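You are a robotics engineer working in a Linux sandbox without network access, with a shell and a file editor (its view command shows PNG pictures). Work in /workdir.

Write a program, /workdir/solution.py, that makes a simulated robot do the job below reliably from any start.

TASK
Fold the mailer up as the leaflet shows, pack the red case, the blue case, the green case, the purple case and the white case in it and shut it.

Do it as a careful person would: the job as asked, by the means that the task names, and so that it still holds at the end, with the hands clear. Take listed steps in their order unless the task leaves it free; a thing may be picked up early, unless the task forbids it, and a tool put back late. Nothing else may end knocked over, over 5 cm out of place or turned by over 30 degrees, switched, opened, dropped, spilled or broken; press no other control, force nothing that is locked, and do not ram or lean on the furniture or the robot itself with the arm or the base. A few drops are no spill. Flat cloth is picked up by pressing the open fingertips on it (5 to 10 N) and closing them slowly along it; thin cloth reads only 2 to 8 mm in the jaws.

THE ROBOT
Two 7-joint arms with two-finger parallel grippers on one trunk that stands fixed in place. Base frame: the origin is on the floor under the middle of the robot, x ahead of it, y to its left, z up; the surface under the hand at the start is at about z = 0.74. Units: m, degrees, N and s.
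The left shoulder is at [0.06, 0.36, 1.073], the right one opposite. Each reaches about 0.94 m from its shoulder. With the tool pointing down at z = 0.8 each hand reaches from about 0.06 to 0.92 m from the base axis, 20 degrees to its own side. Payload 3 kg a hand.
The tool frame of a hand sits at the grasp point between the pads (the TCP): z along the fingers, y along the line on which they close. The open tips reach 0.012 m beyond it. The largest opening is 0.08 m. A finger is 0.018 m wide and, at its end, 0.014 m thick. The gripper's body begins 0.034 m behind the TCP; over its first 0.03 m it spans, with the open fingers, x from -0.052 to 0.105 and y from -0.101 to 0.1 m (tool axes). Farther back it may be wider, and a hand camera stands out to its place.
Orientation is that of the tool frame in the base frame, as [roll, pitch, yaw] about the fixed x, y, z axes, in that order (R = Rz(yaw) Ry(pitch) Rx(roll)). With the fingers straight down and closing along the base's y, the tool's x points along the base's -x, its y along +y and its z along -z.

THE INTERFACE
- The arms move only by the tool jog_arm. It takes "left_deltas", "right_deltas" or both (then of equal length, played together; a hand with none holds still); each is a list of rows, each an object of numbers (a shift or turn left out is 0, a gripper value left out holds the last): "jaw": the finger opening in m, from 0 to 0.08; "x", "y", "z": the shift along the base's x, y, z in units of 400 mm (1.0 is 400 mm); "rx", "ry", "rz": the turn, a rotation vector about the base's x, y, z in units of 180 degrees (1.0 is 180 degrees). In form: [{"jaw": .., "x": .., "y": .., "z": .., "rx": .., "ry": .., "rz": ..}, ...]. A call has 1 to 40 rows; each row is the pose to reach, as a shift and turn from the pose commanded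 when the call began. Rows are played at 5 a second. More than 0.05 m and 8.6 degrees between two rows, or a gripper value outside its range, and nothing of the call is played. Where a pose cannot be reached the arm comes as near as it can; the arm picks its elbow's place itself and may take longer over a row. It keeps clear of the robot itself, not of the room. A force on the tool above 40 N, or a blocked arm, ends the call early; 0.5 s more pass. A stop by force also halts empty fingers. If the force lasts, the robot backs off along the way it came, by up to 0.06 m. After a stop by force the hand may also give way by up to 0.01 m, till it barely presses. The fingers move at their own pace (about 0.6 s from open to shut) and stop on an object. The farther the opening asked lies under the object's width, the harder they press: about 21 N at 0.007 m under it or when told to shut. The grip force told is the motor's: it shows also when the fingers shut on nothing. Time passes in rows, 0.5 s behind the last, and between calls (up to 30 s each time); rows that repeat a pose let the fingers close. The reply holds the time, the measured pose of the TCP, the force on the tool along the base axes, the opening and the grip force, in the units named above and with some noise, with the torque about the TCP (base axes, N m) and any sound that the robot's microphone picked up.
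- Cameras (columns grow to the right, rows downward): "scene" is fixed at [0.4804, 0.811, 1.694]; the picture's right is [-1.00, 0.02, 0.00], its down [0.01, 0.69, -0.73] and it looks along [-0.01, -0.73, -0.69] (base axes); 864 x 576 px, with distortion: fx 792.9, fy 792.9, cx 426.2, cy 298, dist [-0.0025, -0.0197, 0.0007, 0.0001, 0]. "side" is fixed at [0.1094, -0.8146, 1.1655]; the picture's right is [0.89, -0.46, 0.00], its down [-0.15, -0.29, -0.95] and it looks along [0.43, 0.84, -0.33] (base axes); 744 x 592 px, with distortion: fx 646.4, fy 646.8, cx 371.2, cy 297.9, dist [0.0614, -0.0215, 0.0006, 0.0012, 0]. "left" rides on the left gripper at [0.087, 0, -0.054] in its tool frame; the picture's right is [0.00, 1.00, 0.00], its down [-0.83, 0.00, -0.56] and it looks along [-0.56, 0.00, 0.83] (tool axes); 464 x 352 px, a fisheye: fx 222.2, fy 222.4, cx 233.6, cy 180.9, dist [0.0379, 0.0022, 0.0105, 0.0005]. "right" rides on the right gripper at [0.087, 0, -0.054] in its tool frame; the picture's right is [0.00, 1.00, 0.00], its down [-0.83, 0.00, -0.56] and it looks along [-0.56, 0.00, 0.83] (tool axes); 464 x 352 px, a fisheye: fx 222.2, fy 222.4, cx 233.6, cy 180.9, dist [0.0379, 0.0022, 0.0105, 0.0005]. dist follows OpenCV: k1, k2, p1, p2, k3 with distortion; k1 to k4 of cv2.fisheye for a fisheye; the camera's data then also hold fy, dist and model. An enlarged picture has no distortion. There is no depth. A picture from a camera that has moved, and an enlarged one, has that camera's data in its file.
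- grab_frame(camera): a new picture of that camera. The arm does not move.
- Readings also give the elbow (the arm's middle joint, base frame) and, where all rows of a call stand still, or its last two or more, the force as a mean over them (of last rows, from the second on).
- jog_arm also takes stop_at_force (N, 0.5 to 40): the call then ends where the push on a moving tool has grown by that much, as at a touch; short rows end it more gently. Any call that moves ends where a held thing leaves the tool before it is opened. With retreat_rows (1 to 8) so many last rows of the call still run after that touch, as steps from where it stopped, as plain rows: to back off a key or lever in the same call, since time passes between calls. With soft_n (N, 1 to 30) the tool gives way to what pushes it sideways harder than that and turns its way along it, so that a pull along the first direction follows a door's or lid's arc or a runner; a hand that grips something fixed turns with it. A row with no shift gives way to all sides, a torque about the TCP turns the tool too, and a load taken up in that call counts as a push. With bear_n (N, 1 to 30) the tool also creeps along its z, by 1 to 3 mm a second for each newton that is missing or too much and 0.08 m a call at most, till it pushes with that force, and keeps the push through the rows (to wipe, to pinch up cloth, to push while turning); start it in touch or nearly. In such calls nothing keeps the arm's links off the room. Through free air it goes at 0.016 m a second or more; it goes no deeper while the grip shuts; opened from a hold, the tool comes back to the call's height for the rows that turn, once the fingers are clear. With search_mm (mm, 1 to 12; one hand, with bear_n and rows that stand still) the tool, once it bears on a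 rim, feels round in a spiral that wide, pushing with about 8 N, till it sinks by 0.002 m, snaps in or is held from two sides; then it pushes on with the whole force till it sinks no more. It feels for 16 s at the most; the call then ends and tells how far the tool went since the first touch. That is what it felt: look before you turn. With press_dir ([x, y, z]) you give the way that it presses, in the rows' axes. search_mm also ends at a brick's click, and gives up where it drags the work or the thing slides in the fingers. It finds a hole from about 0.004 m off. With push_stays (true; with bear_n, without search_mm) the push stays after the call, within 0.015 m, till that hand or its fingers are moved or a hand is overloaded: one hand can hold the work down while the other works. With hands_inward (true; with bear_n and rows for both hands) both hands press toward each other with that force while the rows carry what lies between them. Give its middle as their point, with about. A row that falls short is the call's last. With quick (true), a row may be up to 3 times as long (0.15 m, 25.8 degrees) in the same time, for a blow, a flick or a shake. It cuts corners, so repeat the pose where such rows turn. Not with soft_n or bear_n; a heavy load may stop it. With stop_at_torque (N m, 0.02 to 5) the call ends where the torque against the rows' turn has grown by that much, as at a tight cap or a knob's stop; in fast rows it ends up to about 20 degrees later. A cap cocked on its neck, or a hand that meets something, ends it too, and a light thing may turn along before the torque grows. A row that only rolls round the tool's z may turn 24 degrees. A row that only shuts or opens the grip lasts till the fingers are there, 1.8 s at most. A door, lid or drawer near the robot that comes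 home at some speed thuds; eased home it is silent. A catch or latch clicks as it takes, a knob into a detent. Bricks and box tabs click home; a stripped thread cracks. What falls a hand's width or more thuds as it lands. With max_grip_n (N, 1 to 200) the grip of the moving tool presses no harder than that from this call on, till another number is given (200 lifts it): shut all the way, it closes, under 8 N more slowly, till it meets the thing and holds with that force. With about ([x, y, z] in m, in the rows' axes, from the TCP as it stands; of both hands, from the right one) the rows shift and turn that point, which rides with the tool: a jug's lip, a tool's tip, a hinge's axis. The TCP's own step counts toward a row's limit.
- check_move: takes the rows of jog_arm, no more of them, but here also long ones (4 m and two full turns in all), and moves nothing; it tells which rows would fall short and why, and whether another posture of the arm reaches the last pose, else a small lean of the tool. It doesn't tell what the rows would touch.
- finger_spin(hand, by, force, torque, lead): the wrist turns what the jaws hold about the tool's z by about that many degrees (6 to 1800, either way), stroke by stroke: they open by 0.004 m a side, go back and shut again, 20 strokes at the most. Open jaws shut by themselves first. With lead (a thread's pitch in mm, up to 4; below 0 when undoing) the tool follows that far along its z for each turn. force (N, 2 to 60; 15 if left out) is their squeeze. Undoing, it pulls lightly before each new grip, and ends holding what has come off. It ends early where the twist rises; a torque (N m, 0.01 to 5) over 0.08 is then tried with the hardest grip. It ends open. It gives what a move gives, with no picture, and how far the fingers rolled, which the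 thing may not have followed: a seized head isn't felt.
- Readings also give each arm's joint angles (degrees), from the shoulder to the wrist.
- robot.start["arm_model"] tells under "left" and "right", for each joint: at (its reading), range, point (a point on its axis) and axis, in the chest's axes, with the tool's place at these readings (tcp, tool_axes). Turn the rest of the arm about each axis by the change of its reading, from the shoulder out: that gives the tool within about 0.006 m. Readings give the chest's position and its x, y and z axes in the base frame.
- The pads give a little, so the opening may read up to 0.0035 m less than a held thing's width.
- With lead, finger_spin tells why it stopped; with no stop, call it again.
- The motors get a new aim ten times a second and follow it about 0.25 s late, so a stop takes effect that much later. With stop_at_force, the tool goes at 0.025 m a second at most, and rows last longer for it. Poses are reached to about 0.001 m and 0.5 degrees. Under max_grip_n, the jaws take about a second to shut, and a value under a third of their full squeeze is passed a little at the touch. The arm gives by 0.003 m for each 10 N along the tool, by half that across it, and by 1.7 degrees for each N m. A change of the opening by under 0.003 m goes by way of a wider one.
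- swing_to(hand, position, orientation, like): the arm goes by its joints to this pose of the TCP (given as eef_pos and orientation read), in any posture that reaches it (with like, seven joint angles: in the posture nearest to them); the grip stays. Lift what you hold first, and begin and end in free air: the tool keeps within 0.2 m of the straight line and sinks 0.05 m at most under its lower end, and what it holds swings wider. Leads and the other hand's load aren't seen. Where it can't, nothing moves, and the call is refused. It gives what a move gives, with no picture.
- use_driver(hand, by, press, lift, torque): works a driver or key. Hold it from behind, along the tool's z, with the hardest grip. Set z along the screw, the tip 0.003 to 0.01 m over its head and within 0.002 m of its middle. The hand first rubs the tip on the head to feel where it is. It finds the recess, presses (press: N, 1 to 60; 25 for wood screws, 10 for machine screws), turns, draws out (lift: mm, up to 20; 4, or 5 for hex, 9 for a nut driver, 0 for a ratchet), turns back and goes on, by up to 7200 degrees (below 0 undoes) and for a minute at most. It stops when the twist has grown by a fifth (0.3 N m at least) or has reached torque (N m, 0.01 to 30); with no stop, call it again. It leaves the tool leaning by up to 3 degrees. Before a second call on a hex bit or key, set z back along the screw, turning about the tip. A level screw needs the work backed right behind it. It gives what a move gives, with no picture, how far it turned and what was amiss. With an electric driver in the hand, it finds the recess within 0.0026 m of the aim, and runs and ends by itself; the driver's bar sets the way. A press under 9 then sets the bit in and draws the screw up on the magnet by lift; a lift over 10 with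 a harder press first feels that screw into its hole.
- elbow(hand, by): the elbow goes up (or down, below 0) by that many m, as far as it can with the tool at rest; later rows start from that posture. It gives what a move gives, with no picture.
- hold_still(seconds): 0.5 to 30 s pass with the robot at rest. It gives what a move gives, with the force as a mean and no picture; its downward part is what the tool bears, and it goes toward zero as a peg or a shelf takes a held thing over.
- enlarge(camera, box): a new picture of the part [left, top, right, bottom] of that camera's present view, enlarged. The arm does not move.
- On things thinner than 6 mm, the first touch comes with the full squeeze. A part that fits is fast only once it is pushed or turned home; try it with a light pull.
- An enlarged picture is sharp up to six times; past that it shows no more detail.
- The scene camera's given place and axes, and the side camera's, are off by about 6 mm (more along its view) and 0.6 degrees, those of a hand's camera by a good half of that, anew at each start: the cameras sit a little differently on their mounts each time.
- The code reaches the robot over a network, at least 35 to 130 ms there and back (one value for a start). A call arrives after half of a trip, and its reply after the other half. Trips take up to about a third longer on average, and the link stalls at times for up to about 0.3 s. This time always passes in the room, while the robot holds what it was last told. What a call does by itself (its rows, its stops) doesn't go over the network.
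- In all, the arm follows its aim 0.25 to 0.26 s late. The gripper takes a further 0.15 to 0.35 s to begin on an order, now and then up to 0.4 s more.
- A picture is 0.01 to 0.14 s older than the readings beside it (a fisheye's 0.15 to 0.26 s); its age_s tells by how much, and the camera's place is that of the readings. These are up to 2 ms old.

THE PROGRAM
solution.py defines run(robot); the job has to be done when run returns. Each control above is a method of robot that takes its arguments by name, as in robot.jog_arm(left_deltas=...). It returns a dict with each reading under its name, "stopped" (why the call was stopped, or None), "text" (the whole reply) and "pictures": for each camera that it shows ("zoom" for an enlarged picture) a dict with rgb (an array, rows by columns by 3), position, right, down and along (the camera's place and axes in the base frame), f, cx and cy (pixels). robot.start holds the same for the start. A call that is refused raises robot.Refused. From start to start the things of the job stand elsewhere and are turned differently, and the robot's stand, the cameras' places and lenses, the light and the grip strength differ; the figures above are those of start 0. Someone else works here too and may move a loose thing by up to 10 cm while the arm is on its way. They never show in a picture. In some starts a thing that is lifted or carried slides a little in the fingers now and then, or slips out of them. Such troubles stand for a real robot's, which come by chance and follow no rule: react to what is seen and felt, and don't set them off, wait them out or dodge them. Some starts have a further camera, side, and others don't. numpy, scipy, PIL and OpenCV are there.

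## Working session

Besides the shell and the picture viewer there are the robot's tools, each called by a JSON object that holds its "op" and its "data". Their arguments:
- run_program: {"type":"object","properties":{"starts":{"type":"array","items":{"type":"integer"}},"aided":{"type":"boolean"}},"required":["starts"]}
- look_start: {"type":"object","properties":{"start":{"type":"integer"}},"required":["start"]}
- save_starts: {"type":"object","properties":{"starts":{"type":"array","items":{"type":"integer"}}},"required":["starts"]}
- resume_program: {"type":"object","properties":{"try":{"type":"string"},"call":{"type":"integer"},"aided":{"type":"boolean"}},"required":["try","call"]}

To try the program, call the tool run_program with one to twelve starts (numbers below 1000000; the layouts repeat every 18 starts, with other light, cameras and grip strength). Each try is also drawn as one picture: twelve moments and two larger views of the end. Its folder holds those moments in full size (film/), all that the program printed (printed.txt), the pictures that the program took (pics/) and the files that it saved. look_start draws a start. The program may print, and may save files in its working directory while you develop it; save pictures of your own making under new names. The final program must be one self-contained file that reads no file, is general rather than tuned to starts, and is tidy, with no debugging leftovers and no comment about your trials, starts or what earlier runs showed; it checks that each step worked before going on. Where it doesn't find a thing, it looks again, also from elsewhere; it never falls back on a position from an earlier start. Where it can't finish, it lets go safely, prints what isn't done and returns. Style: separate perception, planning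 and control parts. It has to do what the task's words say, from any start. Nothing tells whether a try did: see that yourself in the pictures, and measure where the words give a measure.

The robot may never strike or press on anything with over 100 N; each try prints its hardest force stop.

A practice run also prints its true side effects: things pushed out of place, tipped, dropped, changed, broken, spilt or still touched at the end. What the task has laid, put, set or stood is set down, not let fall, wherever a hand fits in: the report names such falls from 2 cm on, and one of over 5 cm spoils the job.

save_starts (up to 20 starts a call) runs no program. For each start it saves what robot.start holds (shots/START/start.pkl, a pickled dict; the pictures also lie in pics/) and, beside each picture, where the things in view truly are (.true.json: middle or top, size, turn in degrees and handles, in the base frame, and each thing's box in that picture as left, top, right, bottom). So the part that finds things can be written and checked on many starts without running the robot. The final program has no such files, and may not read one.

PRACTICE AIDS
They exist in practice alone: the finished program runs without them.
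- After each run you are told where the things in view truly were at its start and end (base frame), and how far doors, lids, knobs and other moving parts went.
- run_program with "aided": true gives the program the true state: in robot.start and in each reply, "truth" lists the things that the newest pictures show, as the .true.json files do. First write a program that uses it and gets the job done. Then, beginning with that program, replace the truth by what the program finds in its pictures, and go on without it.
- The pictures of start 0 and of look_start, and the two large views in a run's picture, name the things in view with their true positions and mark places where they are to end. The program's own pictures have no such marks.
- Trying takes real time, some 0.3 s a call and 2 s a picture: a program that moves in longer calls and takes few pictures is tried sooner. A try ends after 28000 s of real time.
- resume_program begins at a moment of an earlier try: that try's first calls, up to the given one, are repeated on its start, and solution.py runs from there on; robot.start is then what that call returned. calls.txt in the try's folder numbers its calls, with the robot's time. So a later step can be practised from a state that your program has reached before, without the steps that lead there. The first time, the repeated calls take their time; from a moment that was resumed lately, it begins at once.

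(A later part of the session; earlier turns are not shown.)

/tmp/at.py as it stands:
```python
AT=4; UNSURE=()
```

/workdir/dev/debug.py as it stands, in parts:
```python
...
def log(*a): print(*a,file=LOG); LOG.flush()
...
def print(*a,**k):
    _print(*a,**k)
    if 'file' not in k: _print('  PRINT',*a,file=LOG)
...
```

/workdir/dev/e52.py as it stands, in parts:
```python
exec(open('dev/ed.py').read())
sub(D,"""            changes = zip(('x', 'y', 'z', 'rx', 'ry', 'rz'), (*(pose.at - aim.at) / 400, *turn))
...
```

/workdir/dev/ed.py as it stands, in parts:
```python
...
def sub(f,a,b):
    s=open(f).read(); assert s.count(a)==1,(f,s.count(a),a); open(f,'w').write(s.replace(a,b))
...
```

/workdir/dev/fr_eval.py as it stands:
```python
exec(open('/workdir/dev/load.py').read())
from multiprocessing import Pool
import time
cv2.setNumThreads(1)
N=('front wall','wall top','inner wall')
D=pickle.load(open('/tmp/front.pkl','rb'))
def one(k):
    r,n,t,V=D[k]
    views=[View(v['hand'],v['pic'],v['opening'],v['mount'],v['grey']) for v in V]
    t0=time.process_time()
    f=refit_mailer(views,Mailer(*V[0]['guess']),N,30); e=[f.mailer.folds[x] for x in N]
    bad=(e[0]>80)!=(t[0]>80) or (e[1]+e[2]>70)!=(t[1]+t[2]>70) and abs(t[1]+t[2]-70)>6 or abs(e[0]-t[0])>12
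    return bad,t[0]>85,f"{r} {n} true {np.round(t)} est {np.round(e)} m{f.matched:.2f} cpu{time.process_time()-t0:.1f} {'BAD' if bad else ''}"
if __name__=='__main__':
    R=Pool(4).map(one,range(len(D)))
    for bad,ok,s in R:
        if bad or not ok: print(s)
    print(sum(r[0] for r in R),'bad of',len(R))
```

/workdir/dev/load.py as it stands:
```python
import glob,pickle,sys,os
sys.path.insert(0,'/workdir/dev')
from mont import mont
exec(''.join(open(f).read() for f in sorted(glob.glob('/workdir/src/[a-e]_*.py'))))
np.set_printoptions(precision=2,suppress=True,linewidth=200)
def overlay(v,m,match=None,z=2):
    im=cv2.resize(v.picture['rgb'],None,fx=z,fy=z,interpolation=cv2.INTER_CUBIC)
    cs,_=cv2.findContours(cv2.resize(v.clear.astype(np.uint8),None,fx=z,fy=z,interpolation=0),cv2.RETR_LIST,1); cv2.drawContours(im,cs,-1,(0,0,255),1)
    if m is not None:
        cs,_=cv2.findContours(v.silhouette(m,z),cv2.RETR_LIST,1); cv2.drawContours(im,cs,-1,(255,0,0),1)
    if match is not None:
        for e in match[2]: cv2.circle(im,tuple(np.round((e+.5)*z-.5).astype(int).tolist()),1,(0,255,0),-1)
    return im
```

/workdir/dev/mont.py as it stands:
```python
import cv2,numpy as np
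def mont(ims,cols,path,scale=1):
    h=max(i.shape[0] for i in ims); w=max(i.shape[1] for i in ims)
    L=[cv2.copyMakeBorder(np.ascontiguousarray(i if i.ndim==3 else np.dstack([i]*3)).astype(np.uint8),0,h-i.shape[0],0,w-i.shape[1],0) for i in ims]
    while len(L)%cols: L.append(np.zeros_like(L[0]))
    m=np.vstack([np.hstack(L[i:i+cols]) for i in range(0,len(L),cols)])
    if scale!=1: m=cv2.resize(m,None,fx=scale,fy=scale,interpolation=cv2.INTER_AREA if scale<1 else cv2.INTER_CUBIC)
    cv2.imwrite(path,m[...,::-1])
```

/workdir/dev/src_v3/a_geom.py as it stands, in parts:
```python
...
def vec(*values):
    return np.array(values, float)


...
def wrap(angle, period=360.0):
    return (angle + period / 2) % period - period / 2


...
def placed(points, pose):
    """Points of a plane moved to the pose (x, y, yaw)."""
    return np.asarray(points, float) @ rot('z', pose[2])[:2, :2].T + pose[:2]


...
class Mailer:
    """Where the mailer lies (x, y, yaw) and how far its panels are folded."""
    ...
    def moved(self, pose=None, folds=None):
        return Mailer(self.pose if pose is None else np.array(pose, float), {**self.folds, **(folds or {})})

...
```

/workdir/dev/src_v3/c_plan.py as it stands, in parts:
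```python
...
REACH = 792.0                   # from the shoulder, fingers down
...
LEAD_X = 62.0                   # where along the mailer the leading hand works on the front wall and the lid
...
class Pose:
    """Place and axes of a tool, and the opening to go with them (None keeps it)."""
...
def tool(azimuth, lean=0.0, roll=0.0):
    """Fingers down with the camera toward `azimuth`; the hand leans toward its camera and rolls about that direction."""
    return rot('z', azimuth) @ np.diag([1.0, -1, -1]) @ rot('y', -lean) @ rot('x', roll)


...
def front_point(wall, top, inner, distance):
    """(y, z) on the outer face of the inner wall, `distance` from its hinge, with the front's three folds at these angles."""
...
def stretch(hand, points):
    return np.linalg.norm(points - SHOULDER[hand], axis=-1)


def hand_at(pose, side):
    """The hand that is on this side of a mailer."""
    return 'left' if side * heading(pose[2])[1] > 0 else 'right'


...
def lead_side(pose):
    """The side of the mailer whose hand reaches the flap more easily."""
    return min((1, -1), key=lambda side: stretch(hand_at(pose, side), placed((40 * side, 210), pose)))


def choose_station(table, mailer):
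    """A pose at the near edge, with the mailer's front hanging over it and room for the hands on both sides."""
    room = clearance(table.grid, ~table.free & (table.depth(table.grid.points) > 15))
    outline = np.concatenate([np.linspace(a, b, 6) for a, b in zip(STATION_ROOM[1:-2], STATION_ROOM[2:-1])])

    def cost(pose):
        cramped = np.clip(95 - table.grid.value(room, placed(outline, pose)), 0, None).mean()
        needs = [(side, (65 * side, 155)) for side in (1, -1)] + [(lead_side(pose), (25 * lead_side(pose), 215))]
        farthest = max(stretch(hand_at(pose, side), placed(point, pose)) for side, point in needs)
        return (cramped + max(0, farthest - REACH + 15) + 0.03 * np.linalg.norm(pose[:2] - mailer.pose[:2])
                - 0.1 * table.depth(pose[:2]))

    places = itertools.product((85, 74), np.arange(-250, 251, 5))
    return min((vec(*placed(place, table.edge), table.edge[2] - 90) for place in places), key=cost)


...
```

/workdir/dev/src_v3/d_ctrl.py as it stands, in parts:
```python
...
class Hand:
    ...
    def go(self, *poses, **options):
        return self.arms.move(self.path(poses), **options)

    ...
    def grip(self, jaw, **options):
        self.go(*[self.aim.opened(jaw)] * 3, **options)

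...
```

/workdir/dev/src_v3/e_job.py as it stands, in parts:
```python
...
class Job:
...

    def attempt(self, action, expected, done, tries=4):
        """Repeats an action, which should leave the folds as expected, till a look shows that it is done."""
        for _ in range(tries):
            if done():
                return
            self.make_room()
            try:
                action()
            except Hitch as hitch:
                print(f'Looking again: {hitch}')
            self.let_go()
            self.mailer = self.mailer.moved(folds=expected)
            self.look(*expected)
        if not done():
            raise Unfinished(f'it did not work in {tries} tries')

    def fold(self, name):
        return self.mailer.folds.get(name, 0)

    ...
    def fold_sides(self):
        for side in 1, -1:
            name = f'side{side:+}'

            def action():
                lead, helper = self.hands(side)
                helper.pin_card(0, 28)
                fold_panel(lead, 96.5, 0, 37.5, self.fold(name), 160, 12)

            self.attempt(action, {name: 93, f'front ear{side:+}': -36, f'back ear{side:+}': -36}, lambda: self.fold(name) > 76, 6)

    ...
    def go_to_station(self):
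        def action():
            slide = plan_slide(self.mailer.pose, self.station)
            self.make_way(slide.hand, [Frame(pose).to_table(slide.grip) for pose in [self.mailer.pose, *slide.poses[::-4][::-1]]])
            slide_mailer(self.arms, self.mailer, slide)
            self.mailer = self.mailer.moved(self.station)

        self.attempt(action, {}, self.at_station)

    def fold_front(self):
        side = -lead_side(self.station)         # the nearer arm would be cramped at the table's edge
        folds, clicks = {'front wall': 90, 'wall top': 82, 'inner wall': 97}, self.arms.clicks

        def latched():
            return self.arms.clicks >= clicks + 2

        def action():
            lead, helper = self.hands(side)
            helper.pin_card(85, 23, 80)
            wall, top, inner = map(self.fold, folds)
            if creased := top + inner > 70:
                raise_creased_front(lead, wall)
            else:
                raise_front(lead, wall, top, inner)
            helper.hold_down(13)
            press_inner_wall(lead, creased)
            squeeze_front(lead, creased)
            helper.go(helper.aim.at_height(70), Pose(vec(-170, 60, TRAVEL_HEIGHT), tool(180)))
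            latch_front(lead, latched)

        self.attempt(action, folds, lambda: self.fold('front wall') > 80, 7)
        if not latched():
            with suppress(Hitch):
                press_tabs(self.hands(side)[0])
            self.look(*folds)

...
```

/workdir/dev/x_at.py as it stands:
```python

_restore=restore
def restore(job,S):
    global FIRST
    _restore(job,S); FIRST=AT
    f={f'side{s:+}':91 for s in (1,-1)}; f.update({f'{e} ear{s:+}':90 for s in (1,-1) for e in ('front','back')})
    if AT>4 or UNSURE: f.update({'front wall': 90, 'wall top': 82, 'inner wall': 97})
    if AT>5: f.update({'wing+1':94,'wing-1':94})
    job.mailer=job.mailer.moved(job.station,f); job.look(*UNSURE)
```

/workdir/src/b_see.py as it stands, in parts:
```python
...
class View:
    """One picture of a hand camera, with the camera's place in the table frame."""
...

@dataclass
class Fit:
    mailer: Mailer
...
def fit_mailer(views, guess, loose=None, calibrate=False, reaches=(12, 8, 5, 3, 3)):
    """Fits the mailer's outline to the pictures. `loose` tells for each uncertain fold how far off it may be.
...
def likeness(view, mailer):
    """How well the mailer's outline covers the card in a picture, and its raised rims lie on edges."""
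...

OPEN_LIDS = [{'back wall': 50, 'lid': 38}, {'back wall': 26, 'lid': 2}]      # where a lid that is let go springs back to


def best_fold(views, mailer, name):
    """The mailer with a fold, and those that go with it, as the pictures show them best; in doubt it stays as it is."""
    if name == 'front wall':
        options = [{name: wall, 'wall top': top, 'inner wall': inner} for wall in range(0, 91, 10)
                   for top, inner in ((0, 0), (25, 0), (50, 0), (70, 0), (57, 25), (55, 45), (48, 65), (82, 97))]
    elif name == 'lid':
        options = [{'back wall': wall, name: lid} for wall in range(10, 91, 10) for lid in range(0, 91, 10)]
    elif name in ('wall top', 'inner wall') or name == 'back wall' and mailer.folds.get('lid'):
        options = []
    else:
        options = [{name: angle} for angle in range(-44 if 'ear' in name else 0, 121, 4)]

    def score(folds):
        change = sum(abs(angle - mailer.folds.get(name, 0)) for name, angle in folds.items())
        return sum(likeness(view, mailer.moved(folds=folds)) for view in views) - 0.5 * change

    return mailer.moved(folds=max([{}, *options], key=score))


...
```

```bash
cd /workdir; cat > dev/fr_dbg.py <<'EOF'
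exec(open('/workdir/dev/load.py').read())
from multiprocessing import Pool
cv2.setNumThreads(1)
N=('front wall','wall top','inner wall')
D=pickle.load(open('/tmp/front.pkl','rb'))
SH=((0, 0), (25, 0), (50, 0), (70, 0), (57, 25), (55, 45), (52, 67), (25,65), (82, 97))
def one(k):
    r,n,t,V=D[k]
    views=[View(v['hand'],v['pic'],v['opening'],v['mount'],v['grey']) for v in V]
    g=Mailer(*V[0]['guess']); loose={**{name: 3 for name, angle in g.folds.items() if angle}, **dict.fromkeys(N, 8)}
    m=g.moved(fit_mailer(views,g,loose).mailer.pose); res=[]
    L=lambda m:sum(likeness(v,m) for v in views)
    for s in SH:
        c=max([m.moved(folds=dict(zip(N,(w,*s)))) for w in range(0,91,10)],key=L)
        f=fit_mailer(views,c,loose,reaches=(6,4,3)); res.append(([c.folds[x] for x in N],L(c),[f.mailer.folds[x] for x in N],f.matched,L(f.mailer),L(m.moved(folds={x:f.mailer.folds[x] for x in N}))))
    return r,n,t,res
if __name__=='__main__':
    R=Pool(4).map(one,range(len(D))); pickle.dump(R,open('/tmp/front_res.pkl','wb'))
    for r,n,t,res in R:
        if (r,n) in (('112_start133',25),('058_start13',113),('068_start4',222),('108_start64',175)):
            print(r,n,t)
            for c,l,e,mt,l2,l3 in res: print('  ',c,round(l),np.round(e),round(mt,3),round(l2),round(l3))
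EOF
OMP_NUM_THREADS=1 OPENBLAS_NUM_THREADS=1 timeout 550 python3 dev/fr_dbg.py
python3 - <<'EOF'
import pickle,numpy as np
R=pickle.load(open('/tmp/front_res.pkl','rb'))
def bad(e,t): return (e[0]>80)!=(t[0]>80) or (e[1]+e[2]>70)!=(t[1]+t[2]>70) and abs(t[1]+t[2]-70)>6 or abs(e[0]-t[0])>12
ch=lambda c:abs(np.array(c)-(90,82,97)).sum()
for name,key in dict(like=lambda x:x[1]-.5*ch(x[0]),matched=lambda x:x[3],like2=lambda x:x[4],like3=lambda x:x[5],
   **{f'l+{k}m':(lambda x,k=k:x[1]-.5*ch(x[0])+k*x[3]) for k in (1000,3000,10000)},**{f'l2+{k}m':(lambda x,k=k:x[4]+k*x[3]) for k in (1000,3000,10000)}).items():
    B=[(r,n) for r,n,t,res in R if bad(max(res,key=key)[2],t)]; print(name,len(B),B[:7])
EOF
```

```text
058_start13 113 [52.6, 9.6, 8.2]
   [0, 0, 0] 21493 [-1. -1. -1.] 0.412 21917 21545
   [60, 25, 0] 21607 [58. 26.  1.] 0.45 21924 21626
   [40, 50, 0] 21661 [36. 51.  1.] 0.442 22090 21615
   [30, 70, 0] 21676 [27. 67. -2.] 0.427 21952 21694
   [10, 57, 25] 21743 [ 4. 56. 24.] 0.457 22178 21624
   [0, 55, 45] 21657 [-4. 48. 39.] 0.452 22041 21862
   [0, 52, 67] 21168 [ 0. 52. 67.] 0.382 21352 21170
   [0, 25, 65] 21961 [-1. 22. 61.] 0.46 22174 21752
   [30, 82, 97] 20914 [33. 82. 97.] 0.41 21784 20931
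068_start4 222 [52.6, 56.9, 65.2]
   [80, 0, 0] 17308 [80.  1.  1.] 0.745 17249 17285
   [60, 25, 0] 17837 [55. 37.  2.] 0.845 18413 18396
   [50, 50, 0] 18424 [54. 49. -1.] 0.925 18605 18608
   [50, 70, 0] 18393 [54. 70.  0.] 0.938 18464 18477
   [50, 57, 25] 18463 [54. 50. 24.] 0.946 18551 18545
   [50, 55, 45] 18537 [54. 64. 55.] 0.984 18863 18883
   [50, 52, 67] 18694 [53. 52. 71.] 1.0 18958 18957
   [60, 25, 65] 18497 [54. 42. 78.] 0.992 18953 18940
   [50, 82, 97] 18559 [53. 82. 97.] 0.965 18623 18625
112_start133 25 [52.8, 55.3, 66.9]
   [80, 0, 0] 18367 [63. 16. 22.] 0.911 19354 19359
   [70, 25, 0] 18710 [58. 39.  4.] 0.932 19549 19562
   [50, 50, 0] 19662 [54. 49. -1.] 0.941 19598 19759
   [40, 70, 0] 19369 [52. 54. -0.] 0.899 19471 19636
   [50, 57, 25] 19444 [53. 50. 24.] 0.95 19441 19535
   [50, 55, 45] 19502 [52. 55. 60.] 0.98 19831 19785
   [50, 52, 67] 19652 [53. 51. 71.] 0.993 19898 19922
   [60, 25, 65] 19417 [57. 33. 65.] 0.946 19539 19535
   [50, 82, 97] 19472 [54. 82. 97.] 0.96 19454 19463
like 7 [('057_start4', 101), ('058_start13', 113), ('058_start4', 165), ('059_start13', 196), ('059_start3', 143), ('059_start3', 160), ('069_start7', 230)]
matched 7 [('057_start4', 101), ('058_start13', 113), ('058_start4', 165), ('059_start13', 196), ('059_start3', 143), ('059_start3', 160), ('064_start4', 149)]
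like2 7 [('057_start4', 101), ('058_start13', 113), ('058_start4', 165), ('059_start13', 196), ('059_start3', 143), ('059_start3', 160), ('069_start7', 230)]
like3 7 [('057_start4', 101), ('058_start13', 113), ('058_start4', 165), ('059_start13', 196), ('059_start3', 143), ('059_start3', 160), ('069_start7', 230)]
l+1000m 7 [('057_start4', 101), ('058_start13', 113), ('058_start4', 165), ('059_start13', 196), ('059_start3', 143), ('059_start3', 160), ('069_start7', 230)]
l+3000m 8 [('056_start4', 130), ('057_start4', 101), ('058_start13', 113), ('058_start4', 165), ('059_start13', 196), ('059_start3', 143), ('059_start3', 160)]
l+10000m 7 [('056_start4', 130), ('057_start4', 101), ('058_start13', 113), ('058_start4', 165), ('059_start13', 196), ('059_start3', 143), ('059_start3', 160)]
l2+1000m 7 [('057_start4', 101), ('058_start13', 113), ('058_start4', 165), ('059_start13', 196), ('059_start3', 143), ('059_start3', 160), ('069_start7', 230)]
l2+3000m 7 [('057_start4', 101), ('058_start13', 113), ('058_start4', 165), ('059_start13', 196), ('059_start3', 143), ('059_start3', 160), ('069_start7', 230)]
l2+10000m 6 [('057_start4', 101), ('058_start13', 113), ('058_start4', 165), ('059_start13', 196), ('059_start3', 143), ('059_start3', 160)]
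```

```bash
cd /workdir; python3 - <<'EOF'
import pickle,numpy as np
R=pickle.load(open('/tmp/front_res.pkl','rb'))
R=[x for x in R if max(y[3] for y in x[3])>.8]
def bad(e,t): return (e[0]>80)!=(t[0]>80) or (e[1]+e[2]>70)!=(t[1]+t[2]>70) and abs(t[1]+t[2]-70)>9 or abs(e[0]-t[0])>12
ch=lambda c:abs(np.array(c)-(90,82,97)).sum()
for name,key in dict(like=lambda x:x[1]-.5*ch(x[0]),like2=lambda x:x[4],like3=lambda x:x[5]-.5*ch(x[2]),
   **{f'l2+{k}m':(lambda x,k=k:x[4]+k*x[3]) for k in (3000,5000,10000)}).items():
    for grp in (True,False):
        M=sorted((round(max([key(x) for x in res if not bad(x[2],t)],default=0)-max(key(x) for x in res if bad(x[2],t))),r[:3]+r[9:],n) for r,n,t,res in R if (t[0]>85)==grp)
        print(name,grp,len(M),M[:5])
EOF
```

```text
like True 72 [(356, '07834', 216), (375, '105110', 204), (384, '100110', 178), (385, '108110', 178), (391, '10737', 192)]
like False 36 [(-20672, '0584', 165), (21, '0594', 143), (24, '112133', 25), (33, '0564', 130), (85, '0594', 176)]
like2 True 72 [(199, '07834', 216), (388, '07729', 176), (412, '07733', 180), (431, '08465', 177), (437, '08464', 205)]
like2 False 36 [(-20708, '0584', 165), (37, '0564', 130), (80, '0563', 127), (168, '0594', 143), (175, '09770', 167)]
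like3 True 72 [(266, '07834', 216), (487, '08464', 205), (489, '07729', 176), (491, '08465', 177), (501, '07733', 180)]
like3 False 36 [(-20661, '0584', 165), (30, '0564', 130), (62, '0563', 127), (161, '0594', 143), (170, '0594', 176)]
l2+3000m True 72 [(286, '07834', 216), (454, '07733', 180), (497, '07729', 176), (551, '06910', 178), (577, '08464', 205)]
l2+3000m False 36 [(-22934, '0584', 165), (4, '0564', 130), (286, '0563', 127), (351, '09770', 167), (411, '0580', 169)]
l2+5000m True 72 [(344, '07834', 216), (483, '07733', 180), (570, '07729', 176), (618, '06910', 178), (670, '08464', 205)]
l2+5000m False 36 [(-24418, '0584', 165), (15, '0564', 130), (430, '0563', 127), (439, '09770', 167), (510, '0580', 169)]
l2+10000m True 72 [(489, '07834', 216), (553, '07733', 180), (751, '07729', 176), (759, '07827', 168), (784, '06910', 178)]
l2+10000m False 36 [(-28399, '0584', 165), (40, '0564', 130), (675, '0563', 127), (687, '09770', 167), (757, '0580', 169)]
```

```bash
cd /workdir; cat dev/ed.py; cat > dev/e53.py <<'EOF'
exec(open('dev/ed.py').read())
sub(B,'''# where a lid that is let go springs back to

''','''# where a lid that is let go springs back to
FRONT = ('front wall', 'wall top', 'inner wall')
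FRONT_SHAPES = ((0, 0), (25, 0), (50, 0), (70, 0), (57, 25), (55, 45), (52, 67), (25, 65), (82, 97))     # wall top, inner wall


def best_front(views, mailer):
    """The mailer with its front as the pictures show it. The shapes look much alike, so each is fitted before they are compared."""
    def score(option):
        return sum(likeness(view, option) for view in views)

    options = [max((mailer.moved(folds=dict(zip(FRONT, (wall, *shape)))) for wall in range(0, 91, 10)), key=score)
               for shape in FRONT_SHAPES]
    fits = [fit_mailer(views, option, dict.fromkeys(FRONT, 8), reaches=(6, 4, 3)) for option in options]
    return max(fits, key=lambda fit: score(fit.mailer) + 5000 * fit.matched).mailer

''')
s=open(B).read()
a=s.index("        options = [{name: wall, 'wall top': top"); b=s.index("    elif name == 'lid':")
s=s[:a]+"        return best_front(views, mailer)\n    if name == 'lid':"+s[b+len("    elif name == 'lid':"):]
s=s.replace("elif name in ('wall top', 'inner wall') or name","elif name in FRONT or name")
open(B,'w').write(s)

sub(C,'''def choose_station(table, mailer):''','''def farthest_work(pose):
    """How far a hand has to reach for the wings and the flap of a mailer."""
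    needs = [(side, (65 * side, 155)) for side in (1, -1)] + [(lead_side(pose), (25 * lead_side(pose), 215))]
    return max(stretch(hand_at(pose, side), placed(point, pose)) for side, point in needs)


def choose_station(table, mailer):''')
sub(C,'''        needs = [(side, (65 * side, 155)) for side in (1, -1)] + [(lead_side(pose), (25 * lead_side(pose), 215))]
        farthest = max(stretch(hand_at(pose, side), placed(point, pose)) for side, point in needs)
        return (cramped + max(0, farthest - REACH + 15) + 0.03''','''        return (cramped + max(0, farthest_work(pose) - REACH + 15) + 0.03''')
sub(C,'''@dataclass
class Slide:''','''def strayed(pose, station):
    """Whether a mailer is so far off its station that the hands may lack the room or the reach."""
    off = pose - station
    return np.hypot(*off[:2]) > 35 or abs(wrap(off[2])) > 12 or farthest_work(pose) > max(REACH - 8, farthest_work(station) + 12)


def sides_free(mailer):
    """Whether neither the lid nor the front stands in the way of a hand that takes a side wall."""
    wall, lid, *front = (mailer.folds.get(name, 0) for name in ('back wall', 'lid', *FRONT))
    return wall + lid < 45 and front_point(*front, 37)[1] < 58


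@dataclass
class Slide:''')
sub(J,'''    def attempt(self, action, expected, done, tries=4):
        """Repeats an action, which should leave the folds as expected, till a look shows that it is done."""
        for _ in range(tries):
            if done():
                return
''','''    def attempt(self, action, expected, done, tries=4, stationed=True):
        """Repeats an action, which should leave the folds as expected, till a look shows that it is done.

        The mailer creeps under the work, so one that belongs at its station is brought back there first."""
        for _ in range(tries):
            if done():
                return
            if stationed and strayed(self.mailer.pose, self.station) and sides_free(self.mailer):
                self.go_to_station()
''')
sub(J,'''            self.attempt(action, {name: 93, f'front ear{side:+}': -36, f'back ear{side:+}': -36}, lambda: self.fold(name) > 76, 6)''',
'''            folds = {name: 93, f'front ear{side:+}': -36, f'back ear{side:+}': -36}
            self.attempt(action, folds, lambda: self.fold(name) > 76, 6, stationed=False)''')
sub(J,"self.attempt(action, {}, self.at_station)","self.attempt(action, {}, self.at_station, stationed=False)")
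sub(J,"folds, clicks = {'front wall': 90, 'wall top': 82, 'inner wall': 97}, self.arms.clicks","folds, clicks = dict(zip(FRONT, (90, 82, 97))), self.arms.clicks")
EOF
python3 dev/e53.py; OMP_NUM_THREADS=1 OPENBLAS_NUM_THREADS=1 timeout 550 python3 dev/fr_eval.py | grep -E 'BAD|bad|112_|068|058_start0|093'; sed -n '116,124p' runs/110_start133/calls.txt;  ./mk dev 9 111_start133 1 dev/x_at.py /tmp/at.py
```

```text
B,C,D,J,A='src/b_see.py','src/c_plan.py','src/d_ctrl.py','src/e_job.py','src/a_geom.py'
def sub(f,a,b):
    s=open(f).read(); assert s.count(a)==1,(f,s.count(a),a); open(f,'w').write(s.replace(a,b))
def between(f,a,b,new):
    """replace from a up to (not including) b"""
    s=open(f).read(); assert s.count(a)==1,(f,s.count(a),a); i=s.index(a); j=s.index(b,i+1) if b else len(s); open(f,'w').write(s[:i]+new+s[j:])
058_start0 169 true [42. 57. 24.] est [40. 69. 12.] m0.99 cpu1.1 
058_start13 113 true [53. 10.  8.] est [22.  3.  2.] m0.93 cpu2.3 BAD
068_start4 157 true [52. 57. 63.] est [53. 49. 74.] m1.00 cpu1.1 
068_start4 186 true [53. 56. 64.] est [53. 47. 75.] m0.99 cpu1.1 
068_start4 222 true [53. 57. 65.] est [54. 51. 73.] m1.00 cpu1.2 
068_start4 251 true [53. 44. 66.] est [53. 46. 65.] m0.99 cpu1.2 
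069_start7 230 true [53. 17. 45.] est [44. 55. 15.] m0.96 cpu1.1 BAD
093_start64 168 true [53. 45. 68.] est [53. 36. 79.] m0.99 cpu1.2 
093_start64 210 true [53. 21. 69.] est [51. 23. 70.] m1.00 cpu1.3 
093_start64 250 true [53. 30. 70.] est [46. 51. 53.] m0.97 cpu1.2 
093_start64 285 true [53. 26. 68.] est [51. 27. 67.] m0.98 cpu1.2 
112_start133 25 true [53. 55. 67.] est [54. 50. 72.] m0.99 cpu1.2 
112_start133 57 true [51. 57. 54.] est [52. 49. 64.] m1.00 cpu1.1 
2 bad of 113
116 288.3 s jog_arm
117 290.9 s jog_arm
118 291.1 s grab_frame
119 291.2 s grab_frame
120 293.3 s swing_to
121 295.9 s jog_arm
122 297.9 s swing_to
123 299.8 s jog_arm
124 302.2 s jog_arm
resume /workdir/runs/111_start133 call 9
```

{"op": "resume_program", "data": {"try": "110_start133", "call": 120, "aided": true}}

```text
start 133: the program ran to its end; ended at 879 s after 271 calls; force stops 0; side effects: none; picture: runs/113_start133/film.png
truly, at the start (base frame, m): mailer middle [0.642, 0.082, 0.741], turned -83.0 degrees; red case middle [0.598, 0.284, 0.753], turned -169.0 degrees; mailer inside top [0.643, 0.083, 0.743], turned -83.0 degrees; blue case middle [0.788, 0.307, 0.753], turned 107.0 degrees; green case middle [0.861, 0.273, 0.753], turned 75.0 degrees; purple case middle [0.737, -0.12, 0.753], turned -52.0 degrees; white case middle [0.659, -0.12, 0.753], turned -176.0 degrees; mailer right front ear middle [0.58, -0.041, 0.741], turned to 0.0 degrees (shut 90.0, open 0.0); mailer right side middle [0.655, -0.032, 0.741], turned to 0.0 degrees (shut 90.0, open 0.0); mailer right back ear middle [0.729, -0.023, 0.741], turned to 0.0 degrees (shut 90.0, open 0.0); mailer front wall middle [0.567, 0.074, 0.741], turned to -0.0 degrees (shut 90.0,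 open 0.0); mailer wall top middle [0.545, 0.071, 0.741], turned to -0.0 degrees (shut 90.0, open 0.0); mailer inner wall middle [0.524, 0.068, 0.741], turned to -0.0 degrees (shut 90.0, open 0.0); mailer left front ear middle [0.553, 0.188, 0.741], turned to 0.0 degrees (shut 90.0, open 0.0); wooden cloth tray middle [0.714, -0.27, 0.76], turned -90.0 degrees; mailer left side middle [0.628, 0.197, 0.741], turned to 0.0 degrees (shut 90.0, open 0.0)
truly, at the end (base frame, m): mailer middle [0.579, 0.085, 0.741], turned -91.0 degrees; red case middle [0.607, 0.132, 0.756], turned 179.0 degrees; mailer inside top [0.581, 0.085, 0.743], turned -91.0 degrees; blue case middle [0.564, 0.133, 0.756], turned 179.0 degrees; green case middle [0.607, 0.039, 0.756], turned 178.0 degrees; purple case middle [0.562, 0.041, 0.756], turned -91.0 degrees; white case middle [0.585, 0.085, 0.756], turned 178.0 degrees; mailer left lid wing middle [0.586, 0.176, 0.766], turned to 93.8 degrees (shut 90.0, open 0.0); mailer left side middle [0.581, 0.182, 0.76], turned to 90.3 degrees (shut 90.0, open 0.0); mailer left front ear middle [0.527, 0.16, 0.76], turned to 89.5 degrees (shut 90.0, open 0.0); mailer wall top middle [0.526, 0.086, 0.779], turned to 80.5 degrees (shut 90.0, open 0.0); mailer left back ear middle [0.634, 0.16, 0.76], turned to 89.5 degrees (shut 90.0, open 0.0); mailer lid middle [0.587, 0.085, 0.779], turned to 93.6 degrees (shut 90.0, open 0.0); mailer lid flap middle [0.534, 0.086, 0.765], turned to 85.2 degrees (shut 90.0, open 0.0); mailer inner wall middle [0.53, 0.086, 0.762], turned to 98.2 degrees (shut 90.0, open 0.0); mailer front wall middle [0.523, 0.086, 0.76], turned to 89.2 degrees (shut 90.0, open 0.0)
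truly, parts that move: mailer right front ear turns from 90 (shut) to 0 (open) degrees: 0 at the start, -68.1 to 149 on the way, 89.5 at the end; mailer right side turns from 90 (shut) to 0 (open) degrees: 0 at the start, 0 to 157.1 on the way, 90.5 at the end; mailer right back ear turns from 90 (shut) to 0 (open) degrees: 0 at the start, -68.1 to 153.4 on the way, 89.2 at the end; mailer front wall turns from 90 (shut) to 0 (open) degrees: -0 at the start, -0 to 91.3 on the way, 89.2 at the end; mailer wall top turns from 90 (shut) to 0 (open) degrees: -0 at the start, -0 to 98.7 on the way, 80.5 at the end; mailer inner wall turns from 90 (shut) to 0 (open) degrees: -0 at the start, -0 to 107.9 on the way, 98.2 at the end; mailer left front ear turns from 90 (shut) to 0 (open) degrees: 0 at the start, -61.9 to 144.1 on the way, 89.5 at the end; mailer left side turns from 90 (shut) to 0 (open) degrees: 0 at the start, 0 to 155.1 on the way, 90.3 at the end
```

```bash
cd /workdir; ./lg 113; grep -E '^####|FIT|slide_mailer' runs/113_start133/log.txt | cut -c1-150 | head -50; ./lg 113_start133 4 | cut -c1-130 | sed -n '1,60p'
```

```text
== 113_start133
271 862s _cross<travel |l -1,119.9,161.1 F-1,-1,0 j0.0/21 |  left hand OOR: row 2 (row 2: the arm is stretched; short by 0.011 m and 0.0 degrees)
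272 864s _cross<travel |l -1,119.6,180.7 F-0,-0,0 j0.0/21 |  left hand OOR: row 2 (row 2: the arm is stretched; short by 0.021 m and 0.0 degrees)
273 864s _cross<travel |l -3,118.6,189.1 F0,1,0 j0.0/22 |  left hand OOR: row 1 (row 1: the arm is stretched; short by 0.018 m and 0.0 degrees)
274 865s _cross<travel |l -3,117.4,198.9 F0,0,-1 j0.0/21 |  left hand OOR: row 1 (row 1: the arm is stretched; short by 0.012 m and 0.0 degrees)
275 866s _cross<travel |l -2,116.8,205.0 F0,0,0 j0.0/22 |  left hand OOR: row 1 (row 1: the arm is stretched; short by 0.029 m and 0.0 degrees)
#### END 280 879 s
  TRUE clicks 2 fw=89 wt=80 iw=98 bw=86 l=94 f=85 s+=90 fe+=90 be+=89 w+=94 s-=90 fe-=90 be-=90 w-=94 | r[-47.  27.  16.]t0 b[-48. -16.  16.]t0 g[46. 29. 16.]t0 p[ 44. -16.  16.]t0 w[-0.  6. 16.]t0
  FIT 2v matched 0.99 cpu 0.1 err [-0.4  0.4 -0.4] fe-=90/83
#### 4 folding and latching the front wall (call 12, 295 s)
  FIT 2v matched 0.99 cpu 1.1 err [-0.2  0.3 -0.5] fw=90/89 wt=79/80 iw=97/98
#### 5 folding the wings (call 54, 387 s)
  FIT 2v matched 1.00 cpu 0.3 err [0.9 1.2 0.1] w+=100/94
  FIT 2v matched 0.99 cpu 0.3 err [0.6 0.8 0.2] w+=100/94 w-=100/94
#### 6 folding the flap and the back wall (call 102, 516 s)
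  FIT 2v matched 0.98 cpu 0.3 err [0.9 1.  0.2] w+=100/94 w-=100/94 f=37/32
126 566s grip<slide_mailer |l -98,-0.4,27.7 F-0,-0,0 j2.9/16 |  M-2.0,-1.0,-91 t0
127 568s slide_mailer<go_to_station |l -99,-15.4,27.9 F0,1,-0 j2.9/16 |  M-1.8,-15.0,-90 t0
128 569s grip<slide_mailer |l -99,-15.3,28.0 F0,-0,-0 j25.6/0 | 
  FIT 2v matched 0.98 cpu 0.1 err [ 0.5  0.4 -0.3] w+=100/94 w-=100/94
  FIT 2v matched 0.98 cpu 0.3 err [ 0.9  0.7 -0.5] w+=101/94 w-=100/94 f=71/71
  FIT 2v matched 0.98 cpu 0.4 err [1.2 0.5 0.1] w+=102/94 w-=101/94 bw=26/25
#### 7 packing the cases (call 165, 644 s)
  FIT 2v matched 0.99 cpu 0.1 err [1.1 0.7 0.2] w+=103/94 w-=102/94
  FIT 2v matched 0.97 cpu 0.1 err [1.4 0.9 0.1] w+=103/94 w-=103/94
  FIT 2v matched 0.98 cpu 0.1 err [1.4 1.  0.1] w+=104/94 w-=103/94
  FIT 2v matched 0.97 cpu 0.1 err [1.3 1.  0.1] w+=104/94 w-=103/94
  FIT 2v matched 0.98 cpu 0.1 err [1.7 0.8 0.2] w+=104/94 w-=103/94
#### 8 shutting the lid (call 249, 807 s)
  FIT 2v matched 0.99 cpu 0.7 err [ 1.8  1.  -0.2] w+=104/94 w-=103/94 f=76/85 bw=87/86 l=92/94
#### 9 taking the hands clear (call 279, 874 s)
#### END 280 879 s
== 113_start133
#### 4 folding and latching the front wall (call 12, 295 s)
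14 299s swing_elbow<pin J[[-34, 45, 59, 106, -39, 52, -50], [15, 21, 11, 111, -5, 48, -62]] | 
16 304s descend<lower |l -65,85.5,21.1 F0,-0,-0 j79.6/0 | 
17 306s feel_for<touch |l -64,85.3,16.3 F0,0,1 j79.7/0 |  touch
18 308s hold_down<hold_down |l -64,85.8,15.8 F-3,-6,21 j79.9/1 | 
20 315s descend<lower |l y85.4 F24 |r 62,-177.1,-5.6 F1,0,0 j28.5/0 | 
21 320s raise_front<fold_front |l y85.4 F22 |r 63,-165.7,-5.4 F2,-0,0 j28.5/0 |  touch
22 325s raise_front<fold_front |l y86.9 F23 |r 63,-146.8,49.3 F1,-3,-1 j28.0/0 | fw=26 wt=10 iw=8 bw=2 s-=90 M0.8,2.5,-91 t2
23 329s raise_front<fold_front |l y85.3 F23 |r 62,-80.5,78.6 F-1,-2,-0 j27.9/0 | fw=90 wt=7 iw=6 bw=0 fe+=90 s-=88 M1.1,0.9,-91 t0
24 335s wait<raise_front |l y87.8 F23 | 
25 337s raise_front<fold_front |l y85.4 F23 |r 62,-67.4,74.3 F3,-5,3 j27.6/0 | wt=22 iw=12 fe+=98
26 339s raise_front<fold_front |l y85.4 F22 |r 62,-58.3,67.1 F1,-5,2 j27.6/0 | wt=41 s+=90 fe+=101
27 341s raise_front<fold_front |l y85.4 F23 |r 62,-52.8,58.4 F2,-5,3 j27.7/0 | wt=59
28 343s raise_front<fold_front |l y85.3 F23 |r 62,-50.2,50.0 F-0,-4,6 j27.9/0 | wt=81 iw=10
29 344s raise_front<fold_front |l y85.3 F22 |r 61,-47.0,54.8 F1,-1,3 j34.1/0 | wt=69 iw=6 fe+=90
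30 347s hold_down<hold_down |l -64,85.2,16.0 F0,3,14 j79.6/0 |r y-46.9 F3 | 
31 349s press_inner_wall<fold_front |l y85.1 F14 |r 62,-43.2,48.1 F-0,-1,5 j34.4/0 | wt=86 iw=9
32 351s press_inner_wall<fold_front |l y85.3 F13 |r 61,-40.4,42.5 F0,-0,5 j34.4/0 | wt=97 iw=12
33 352s press_inner_wall<fold_front |l y85.2 F12 |r 61,-40.1,40.0 F1,-0,7 j34.4/0 | iw=14
34 354s press_inner_wall<fold_front |l y85.3 F14 |r 61,-39.2,35.3 F1,1,7 j34.3/0 | iw=22
35 356s press_inner_wall<fold_front |l y85.3 F12 |r 61,-40.5,30.7 F0,-1,7 j30.9/3 | iw=34 LEFT6
36 358s press_inner_wall<fold_front |l y85.2 F13 |r 61,-41.2,22.4 F-1,3,4 j30.7/2 | iw=44 LEFT8
37 360s press_inner_wall<fold_front |l y85.2 F13 |r 62,-41.8,16.9 F-1,3,1 j30.5/2 | iw=48
38 362s squeeze_front<fold_front |l y84.7 F14 |r 62,-45.1,15.6 F-1,1,0 j26.6/6 | iw=55 M0.9,-0.8,-92 t0
39 364s squeeze_front<fold_front |l y85.1 F14 |r 62,-46.6,17.5 F-1,2,1 j23.9/12 | iw=62
40 365s squeeze_front<fold_front |l y85.3 F14 |r 62,-48.2,17.5 F-1,3,1 j20.1/10 | wt=85 iw=78
41 367s squeeze_front<fold_front |l y85.2 F13 |r 62,-50.9,16.9 F-1,2,1 j15.8/8 | wt=75 iw=95
42 369s squeeze_front<fold_front |l y85.7 F13 |r 62,-53.0,16.7 F-1,1,0 j9.3/29 | wt=72 iw=108
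43 371s fold_front |l -169,59.6,168.2 F1,0,-0 j79.7/0 | s-=90 fe-=90
44 373s latch_front<fold_front |r 62,-53.1,16.6 F1,-1,4 j9.4/15 | 
45 374s latch_front<fold_front |r 62,-52.8,16.6 F2,-2,9 j9.4/14 | 
46 376s latch_front<fold_front |r 61,-52.4,16.2 F1,-1,9 j9.6/12 | wt=77 iw=104
47 377s latch_front<fold_front |r 61,-52.3,15.9 F1,-1,12 j9.6/11 | wt=80 iw=100 heard: click, click
48 378s latch_front<fold_front |r 62,-53.2,16.5 F-0,-0,1 j9.7/12 | 
49 380s grip<latch_front |r 62,-53.0,16.6 F-0,-0,-0 j24.5/0 | 
50 382s latch_front<fold_front |r 62,-28.2,21.2 F-0,-0,-0 j79.8/0 | 
54 387s swing_elbow<raise_elbows J[[-5, 7, 21, 137, -5, 36, -70], [4, 20, 30, 121, -14, 42, -46]] | 
  FIT 2v matched 0.99 cpu 1.1 err [-0.2  0.3 -0.5] fw=90/89 wt=79/80 iw=97/98
```

```bash
cd /workdir; ./lg 113_start133 6 | cut -c1-140 | head -48; ./lg 113_start133 8 | cut -c1-140 | head -40
```

```text
== 113_start133
#### 6 folding the flap and the back wall (call 102, 516 s)
104 521s descend<lower |r -55,-52.8,26.2 F0,-0,0 j30.3/0 | 
105 522s grip<hold_front_wall |r -55,-52.7,26.3 F0,-0,0 j9.5/29 | 
106 524s tip_mailer<hold_front_wall |r -55,-54.9,26.8 F0,0,-0 j9.5/29 |  M-1.8,0.4,-91 t4
108 529s descend<lower |l 41,196.8,23.2 F0,-1,-1 j75.7/0 | 
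109 530s crease_flap<flap |l 41,196.9,19.5 F-0,-1,2 j75.8/0 | 
110 531s crease_flap<flap |l 41,195.2,20.0 F1,3,0 j58.0/2 |r y-56.9 F4 |  M-1.8,-1.6,-91 t4
111 533s crease_flap<flap |l 42,189.2,17.3 F2,9,3 j58.7/5 |r y-59.4 F11 | l=5 f=13 M-1.9,-5.6,-91 t1
112 535s crease_flap<flap |l 42,189.1,14.6 F4,8,11 j58.3/4 |r y-59.2 F9 | f=17
113 542s crease_flap<flap |l 40,166.5,24.8 F2,4,13 j26.4/0 |r y-56.5 F4 | bw=-5 f=43 M-1.8,-2.6,-91 t1
114 544s wait<crease_flap |l y166.5 F13 |r y-56.5 F4 | 
115 546s crease_flap<flap |l 40,183.2,22.6 F2,-2,14 j55.0/0 |r y-56.1 F3 | f=32
116 548s crease_flap<flap |l 40,181.6,83.7 F1,-1,-0 j55.0/0 | l=-0 M-1.8,-0.6,-91 t4
117 549s tip_mailer<flap |r -55,-52.7,26.4 F0,-0,0 j9.3/30 |  M-1.8,0.4,-91 t0
118 551s grip<let_go |r 533,30.3,26.5 F0,0,0 j27.3/0 | 
  FIT 2v matched 0.98 cpu 0.3 err [0.9 1.  0.2] w+=100/94 w-=100/94 f=37/32
123 558s make_way<go_to_station |r 200,101.1,199.7 F0,-0,0 j80.2/0 | 
125 564s descend<lower |l -98,-0.4,27.6 F0,-0,0 j26.2/0 | 
126 566s grip<slide_mailer |l -98,-0.4,27.7 F-0,-0,0 j2.9/16 |  M-2.0,-1.0,-91 t0
127 568s slide_mailer<go_to_station |l -99,-15.4,27.9 F0,1,-0 j2.9/16 |  M-1.8,-15.0,-90 t0
128 569s grip<slide_mailer |l -99,-15.3,28.0 F0,-0,-0 j25.6/0 | 
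  FIT 2v matched 0.98 cpu 0.1 err [ 0.5  0.4 -0.3] w+=100/94 w-=100/94
133 579s descend<lower |r -55,-52.6,26.8 F0,-0,0 j30.6/0 | 
134 581s grip<hold_front_wall |r -55,-52.5,26.9 F0,0,0 j9.3/29 |  M-1.4,0.5,-90 t0
135 582s tip_mailer<hold_front_wall |r -54,-55.2,26.7 F-0,0,-0 j9.3/29 |  M-0.4,0.5,-90 t4
137 587s descend<lower |l 40,197.0,23.5 F0,1,-0 j76.0/0 | 
138 588s crease_flap<flap |l 40,196.9,19.7 F0,0,0 j76.0/0 | 
139 590s crease_flap<flap |l 40,193.3,19.3 F-0,0,0 j56.5/0 | 
140 591s crease_flap<flap |l 40,185.8,15.9 F-1,1,2 j56.5/0 | f=52
141 593s crease_flap<flap |l 40,186.3,14.3 F2,-5,15 j57.7/3 | l=5 f=46 M-0.4,-0.5,-90 t2
142 600s crease_flap<flap |l 39,165.2,25.1 F1,1,13 j28.7/1 |r y-55.0 F3 | bw=-6 f=127
143 603s wait<crease_flap |l y165.1 F14 | 
144 604s crease_flap<flap |l 40,181.5,22.4 F0,-4,14 j55.6/0 | f=71
145 606s crease_flap<flap |l 40,181.8,82.5 F1,-0,-0 j55.4/0 | l=-0
146 607s tip_mailer<flap |r -55,-52.5,27.3 F-0,1,-0 j9.3/29 |  M-1.4,1.5,-90 t0
147 609s grip<let_go |r 522,32.6,27.3 F0,0,0 j27.4/0 | iw=98
  FIT 2v matched 0.98 cpu 0.3 err [ 0.9  0.7 -0.5] w+=101/94 w-=100/94 f=71/71
153 620s descend<lower |r -55,-52.6,27.5 F1,0,1 j30.5/0 | 
154 622s grip<hold_front_wall |r -55,-52.6,27.1 F0,-0,0 j9.2/29 | iw=100
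155 623s tip_mailer<hold_front_wall |r -55,-55.3,27.7 F0,-0,1 j9.2/29 |  M-0.7,0.1,-90 t4
157 628s descend<lower |l 62,175.0,23.0 F0,-0,-0 j79.4/0 | 
158 630s raise_back_wall<back_wall |l 64,144.6,58.6 F2,4,2 j80.2/1 |r y-57.0 F5 | l=10 M-0.8,-1.9,-90 t4
159 632s tip_mailer<raise_back_wall |r -55,-54.2,27.5 F-1,-3,1 j9.2/29 | l=12 M-0.8,-0.9,-90 t1
160 637s raise_back_wall<back_wall |l 62,165.6,142.8 F1,0,-0 j79.5/0 | l=1 M-0.7,1.1,-91 t0
161 638s grip<let_go |r 522,32.2,27.6 F-0,0,-0 j27.5/0 | 
  FIT 2v matched 0.98 cpu 0.4 err [1.2 0.5 0.1] w+=102/94 w-=101/94 bw=26/25
== 113_start133
#### 8 shutting the lid (call 249, 807 s)
251 814s descend<lower |r 0,-84.8,34.2 F1,-0,0 j80.3/0 | 
252 816s stop_front<shut_lid |r 1,-68.7,34.6 F0,-0,-0 j80.3/0 |  M-0.7,4.3,-91 t0
254 822s descend<lower |l -0,206.7,51.1 F0,1,1 j0.0/21 | 
255 827s swing_lid_over<shut_lid |l -0,59.8,105.3 F0,1,0 j0.0/22 | bw=91 l=8 M-0.7,1.0,-91 t2
256 831s swing_lid_over<shut_lid |l 0,18.1,75.5 F0,3,1 j0.0/22 |r y-74.0 F3 | l=60 M-0.7,-1.0,-91 t0
257 832s steer<tuck_flap |l -0,16.8,73.2 F0,2,2 j0.0/22 |r y-74.0 F3 | l=64
258 835s tuck_flap<shut_lid |r -0,-89.2,82.5 F1,0,0 j80.3/0 | 
259 839s tuck_flap<shut_lid |l y17.4 F3 |r 1,-54.5,71.1 F0,-3,-0 j80.3/0 | f=108
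260 840s tuck_flap<shut_lid |l 0,19.4,71.5 F1,4,3 j0.0/21 |r -0,-49.8,65.4 F-0,-3,-0 j80.2/0 | l=66 f=115
261 842s tuck_flap<shut_lid |l 0,19.0,69.0 F2,3,4 j0.0/21 |r 1,-51.2,61.6 F-0,-3,-1 j80.3/0 | l=71 f=113
262 844s tuck_flap<shut_lid |l -0,18.2,66.9 F2,3,4 j0.0/21 |r 0,-52.7,58.5 F-1,-4,-0 j80.3/0 | l=74
263 845s tuck_flap<shut_lid |l 0,17.6,64.9 F2,3,5 j0.0/22 |r 0,-54.0,55.5 F0,-4,-1 j80.3/0 | l=77 f=108
264 846s tuck_flap<shut_lid |l -1,16.7,62.2 F1,3,4 j0.0/21 |r 0,-56.7,54.8 F0,-4,-0 j80.3/0 | l=81 f=95
265 848s shut_lid<shut |r 0,-99.0,47.9 F-0,0,-0 j80.3/0 | bw=89 l=83
266 849s steer<press_home |l 0,12.7,59.7 F2,0,3 j0.0/21 | bw=86 l=88 f=89
267 851s steer<press_home |l -1,12.5,57.2 F2,1,3 j0.0/21 | l=91 be-=93 M-1.7,-3.0,-91 t0
268 852s steer<press_home |l -1,11.7,54.6 F1,0,3 j0.0/21 | l=94 f=86
269 858s wait<press_home | 
270 861s shut_lid<shut |l 0,118.2,110.2 F0,-1,1 j0.0/21 | be-=90
  FIT 2v matched 0.99 cpu 0.7 err [ 1.8  1.  -0.2] w+=104/94 w-=103/94 f=76/85 bw=87/86 l=92/94
```

```bash
cd /workdir; cat dev/x_jam.py; cat > dev/x_stray.py <<'EOF'

def strayed(pose,station): return True
_gts=Job.go_to_station; _K=[0]
def _go(self):
    if _K[0]: self.station=self.station+(0,(26 if _K[0]%2 else -26),0)
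    _K[0]+=1; log('  PRINT slide',_K[0]); _gts(self); log('  PRINT off',self.mailer.pose-self.station)
Job.go_to_station=_go
_lf=latch_front; _L=[0]
def latch_front(hand,latched):
    _L[0]+=1
    if _L[0]>1: return _lf(hand,latched)
    hand.grip(24,max_grip_n=200); hand.go(*[Pose(vec(LEAD_X, -28, 22), tool(0), 80)] * 3, step=8)
EOF
./mk dev 9 dev/x_stray.py
```

```text
_piw=press_inner_wall; _J=[]
def press_inner_wall(hand,creased):
    if _J: return _piw(hand,creased)
    _J.append(1)
    for z in 32,28,24,20: hand.go(*[astride_front(z,np.interp(z,(28,33),(0,8)))]*3,step=2,max_grip_n=200)
    hand.go(*[astride_front(z,0).opened(48) for z in (20,20,20,14,10,8,5)]); hand.go(*[astride_front(5,0)]*3); log('  JAM')
```

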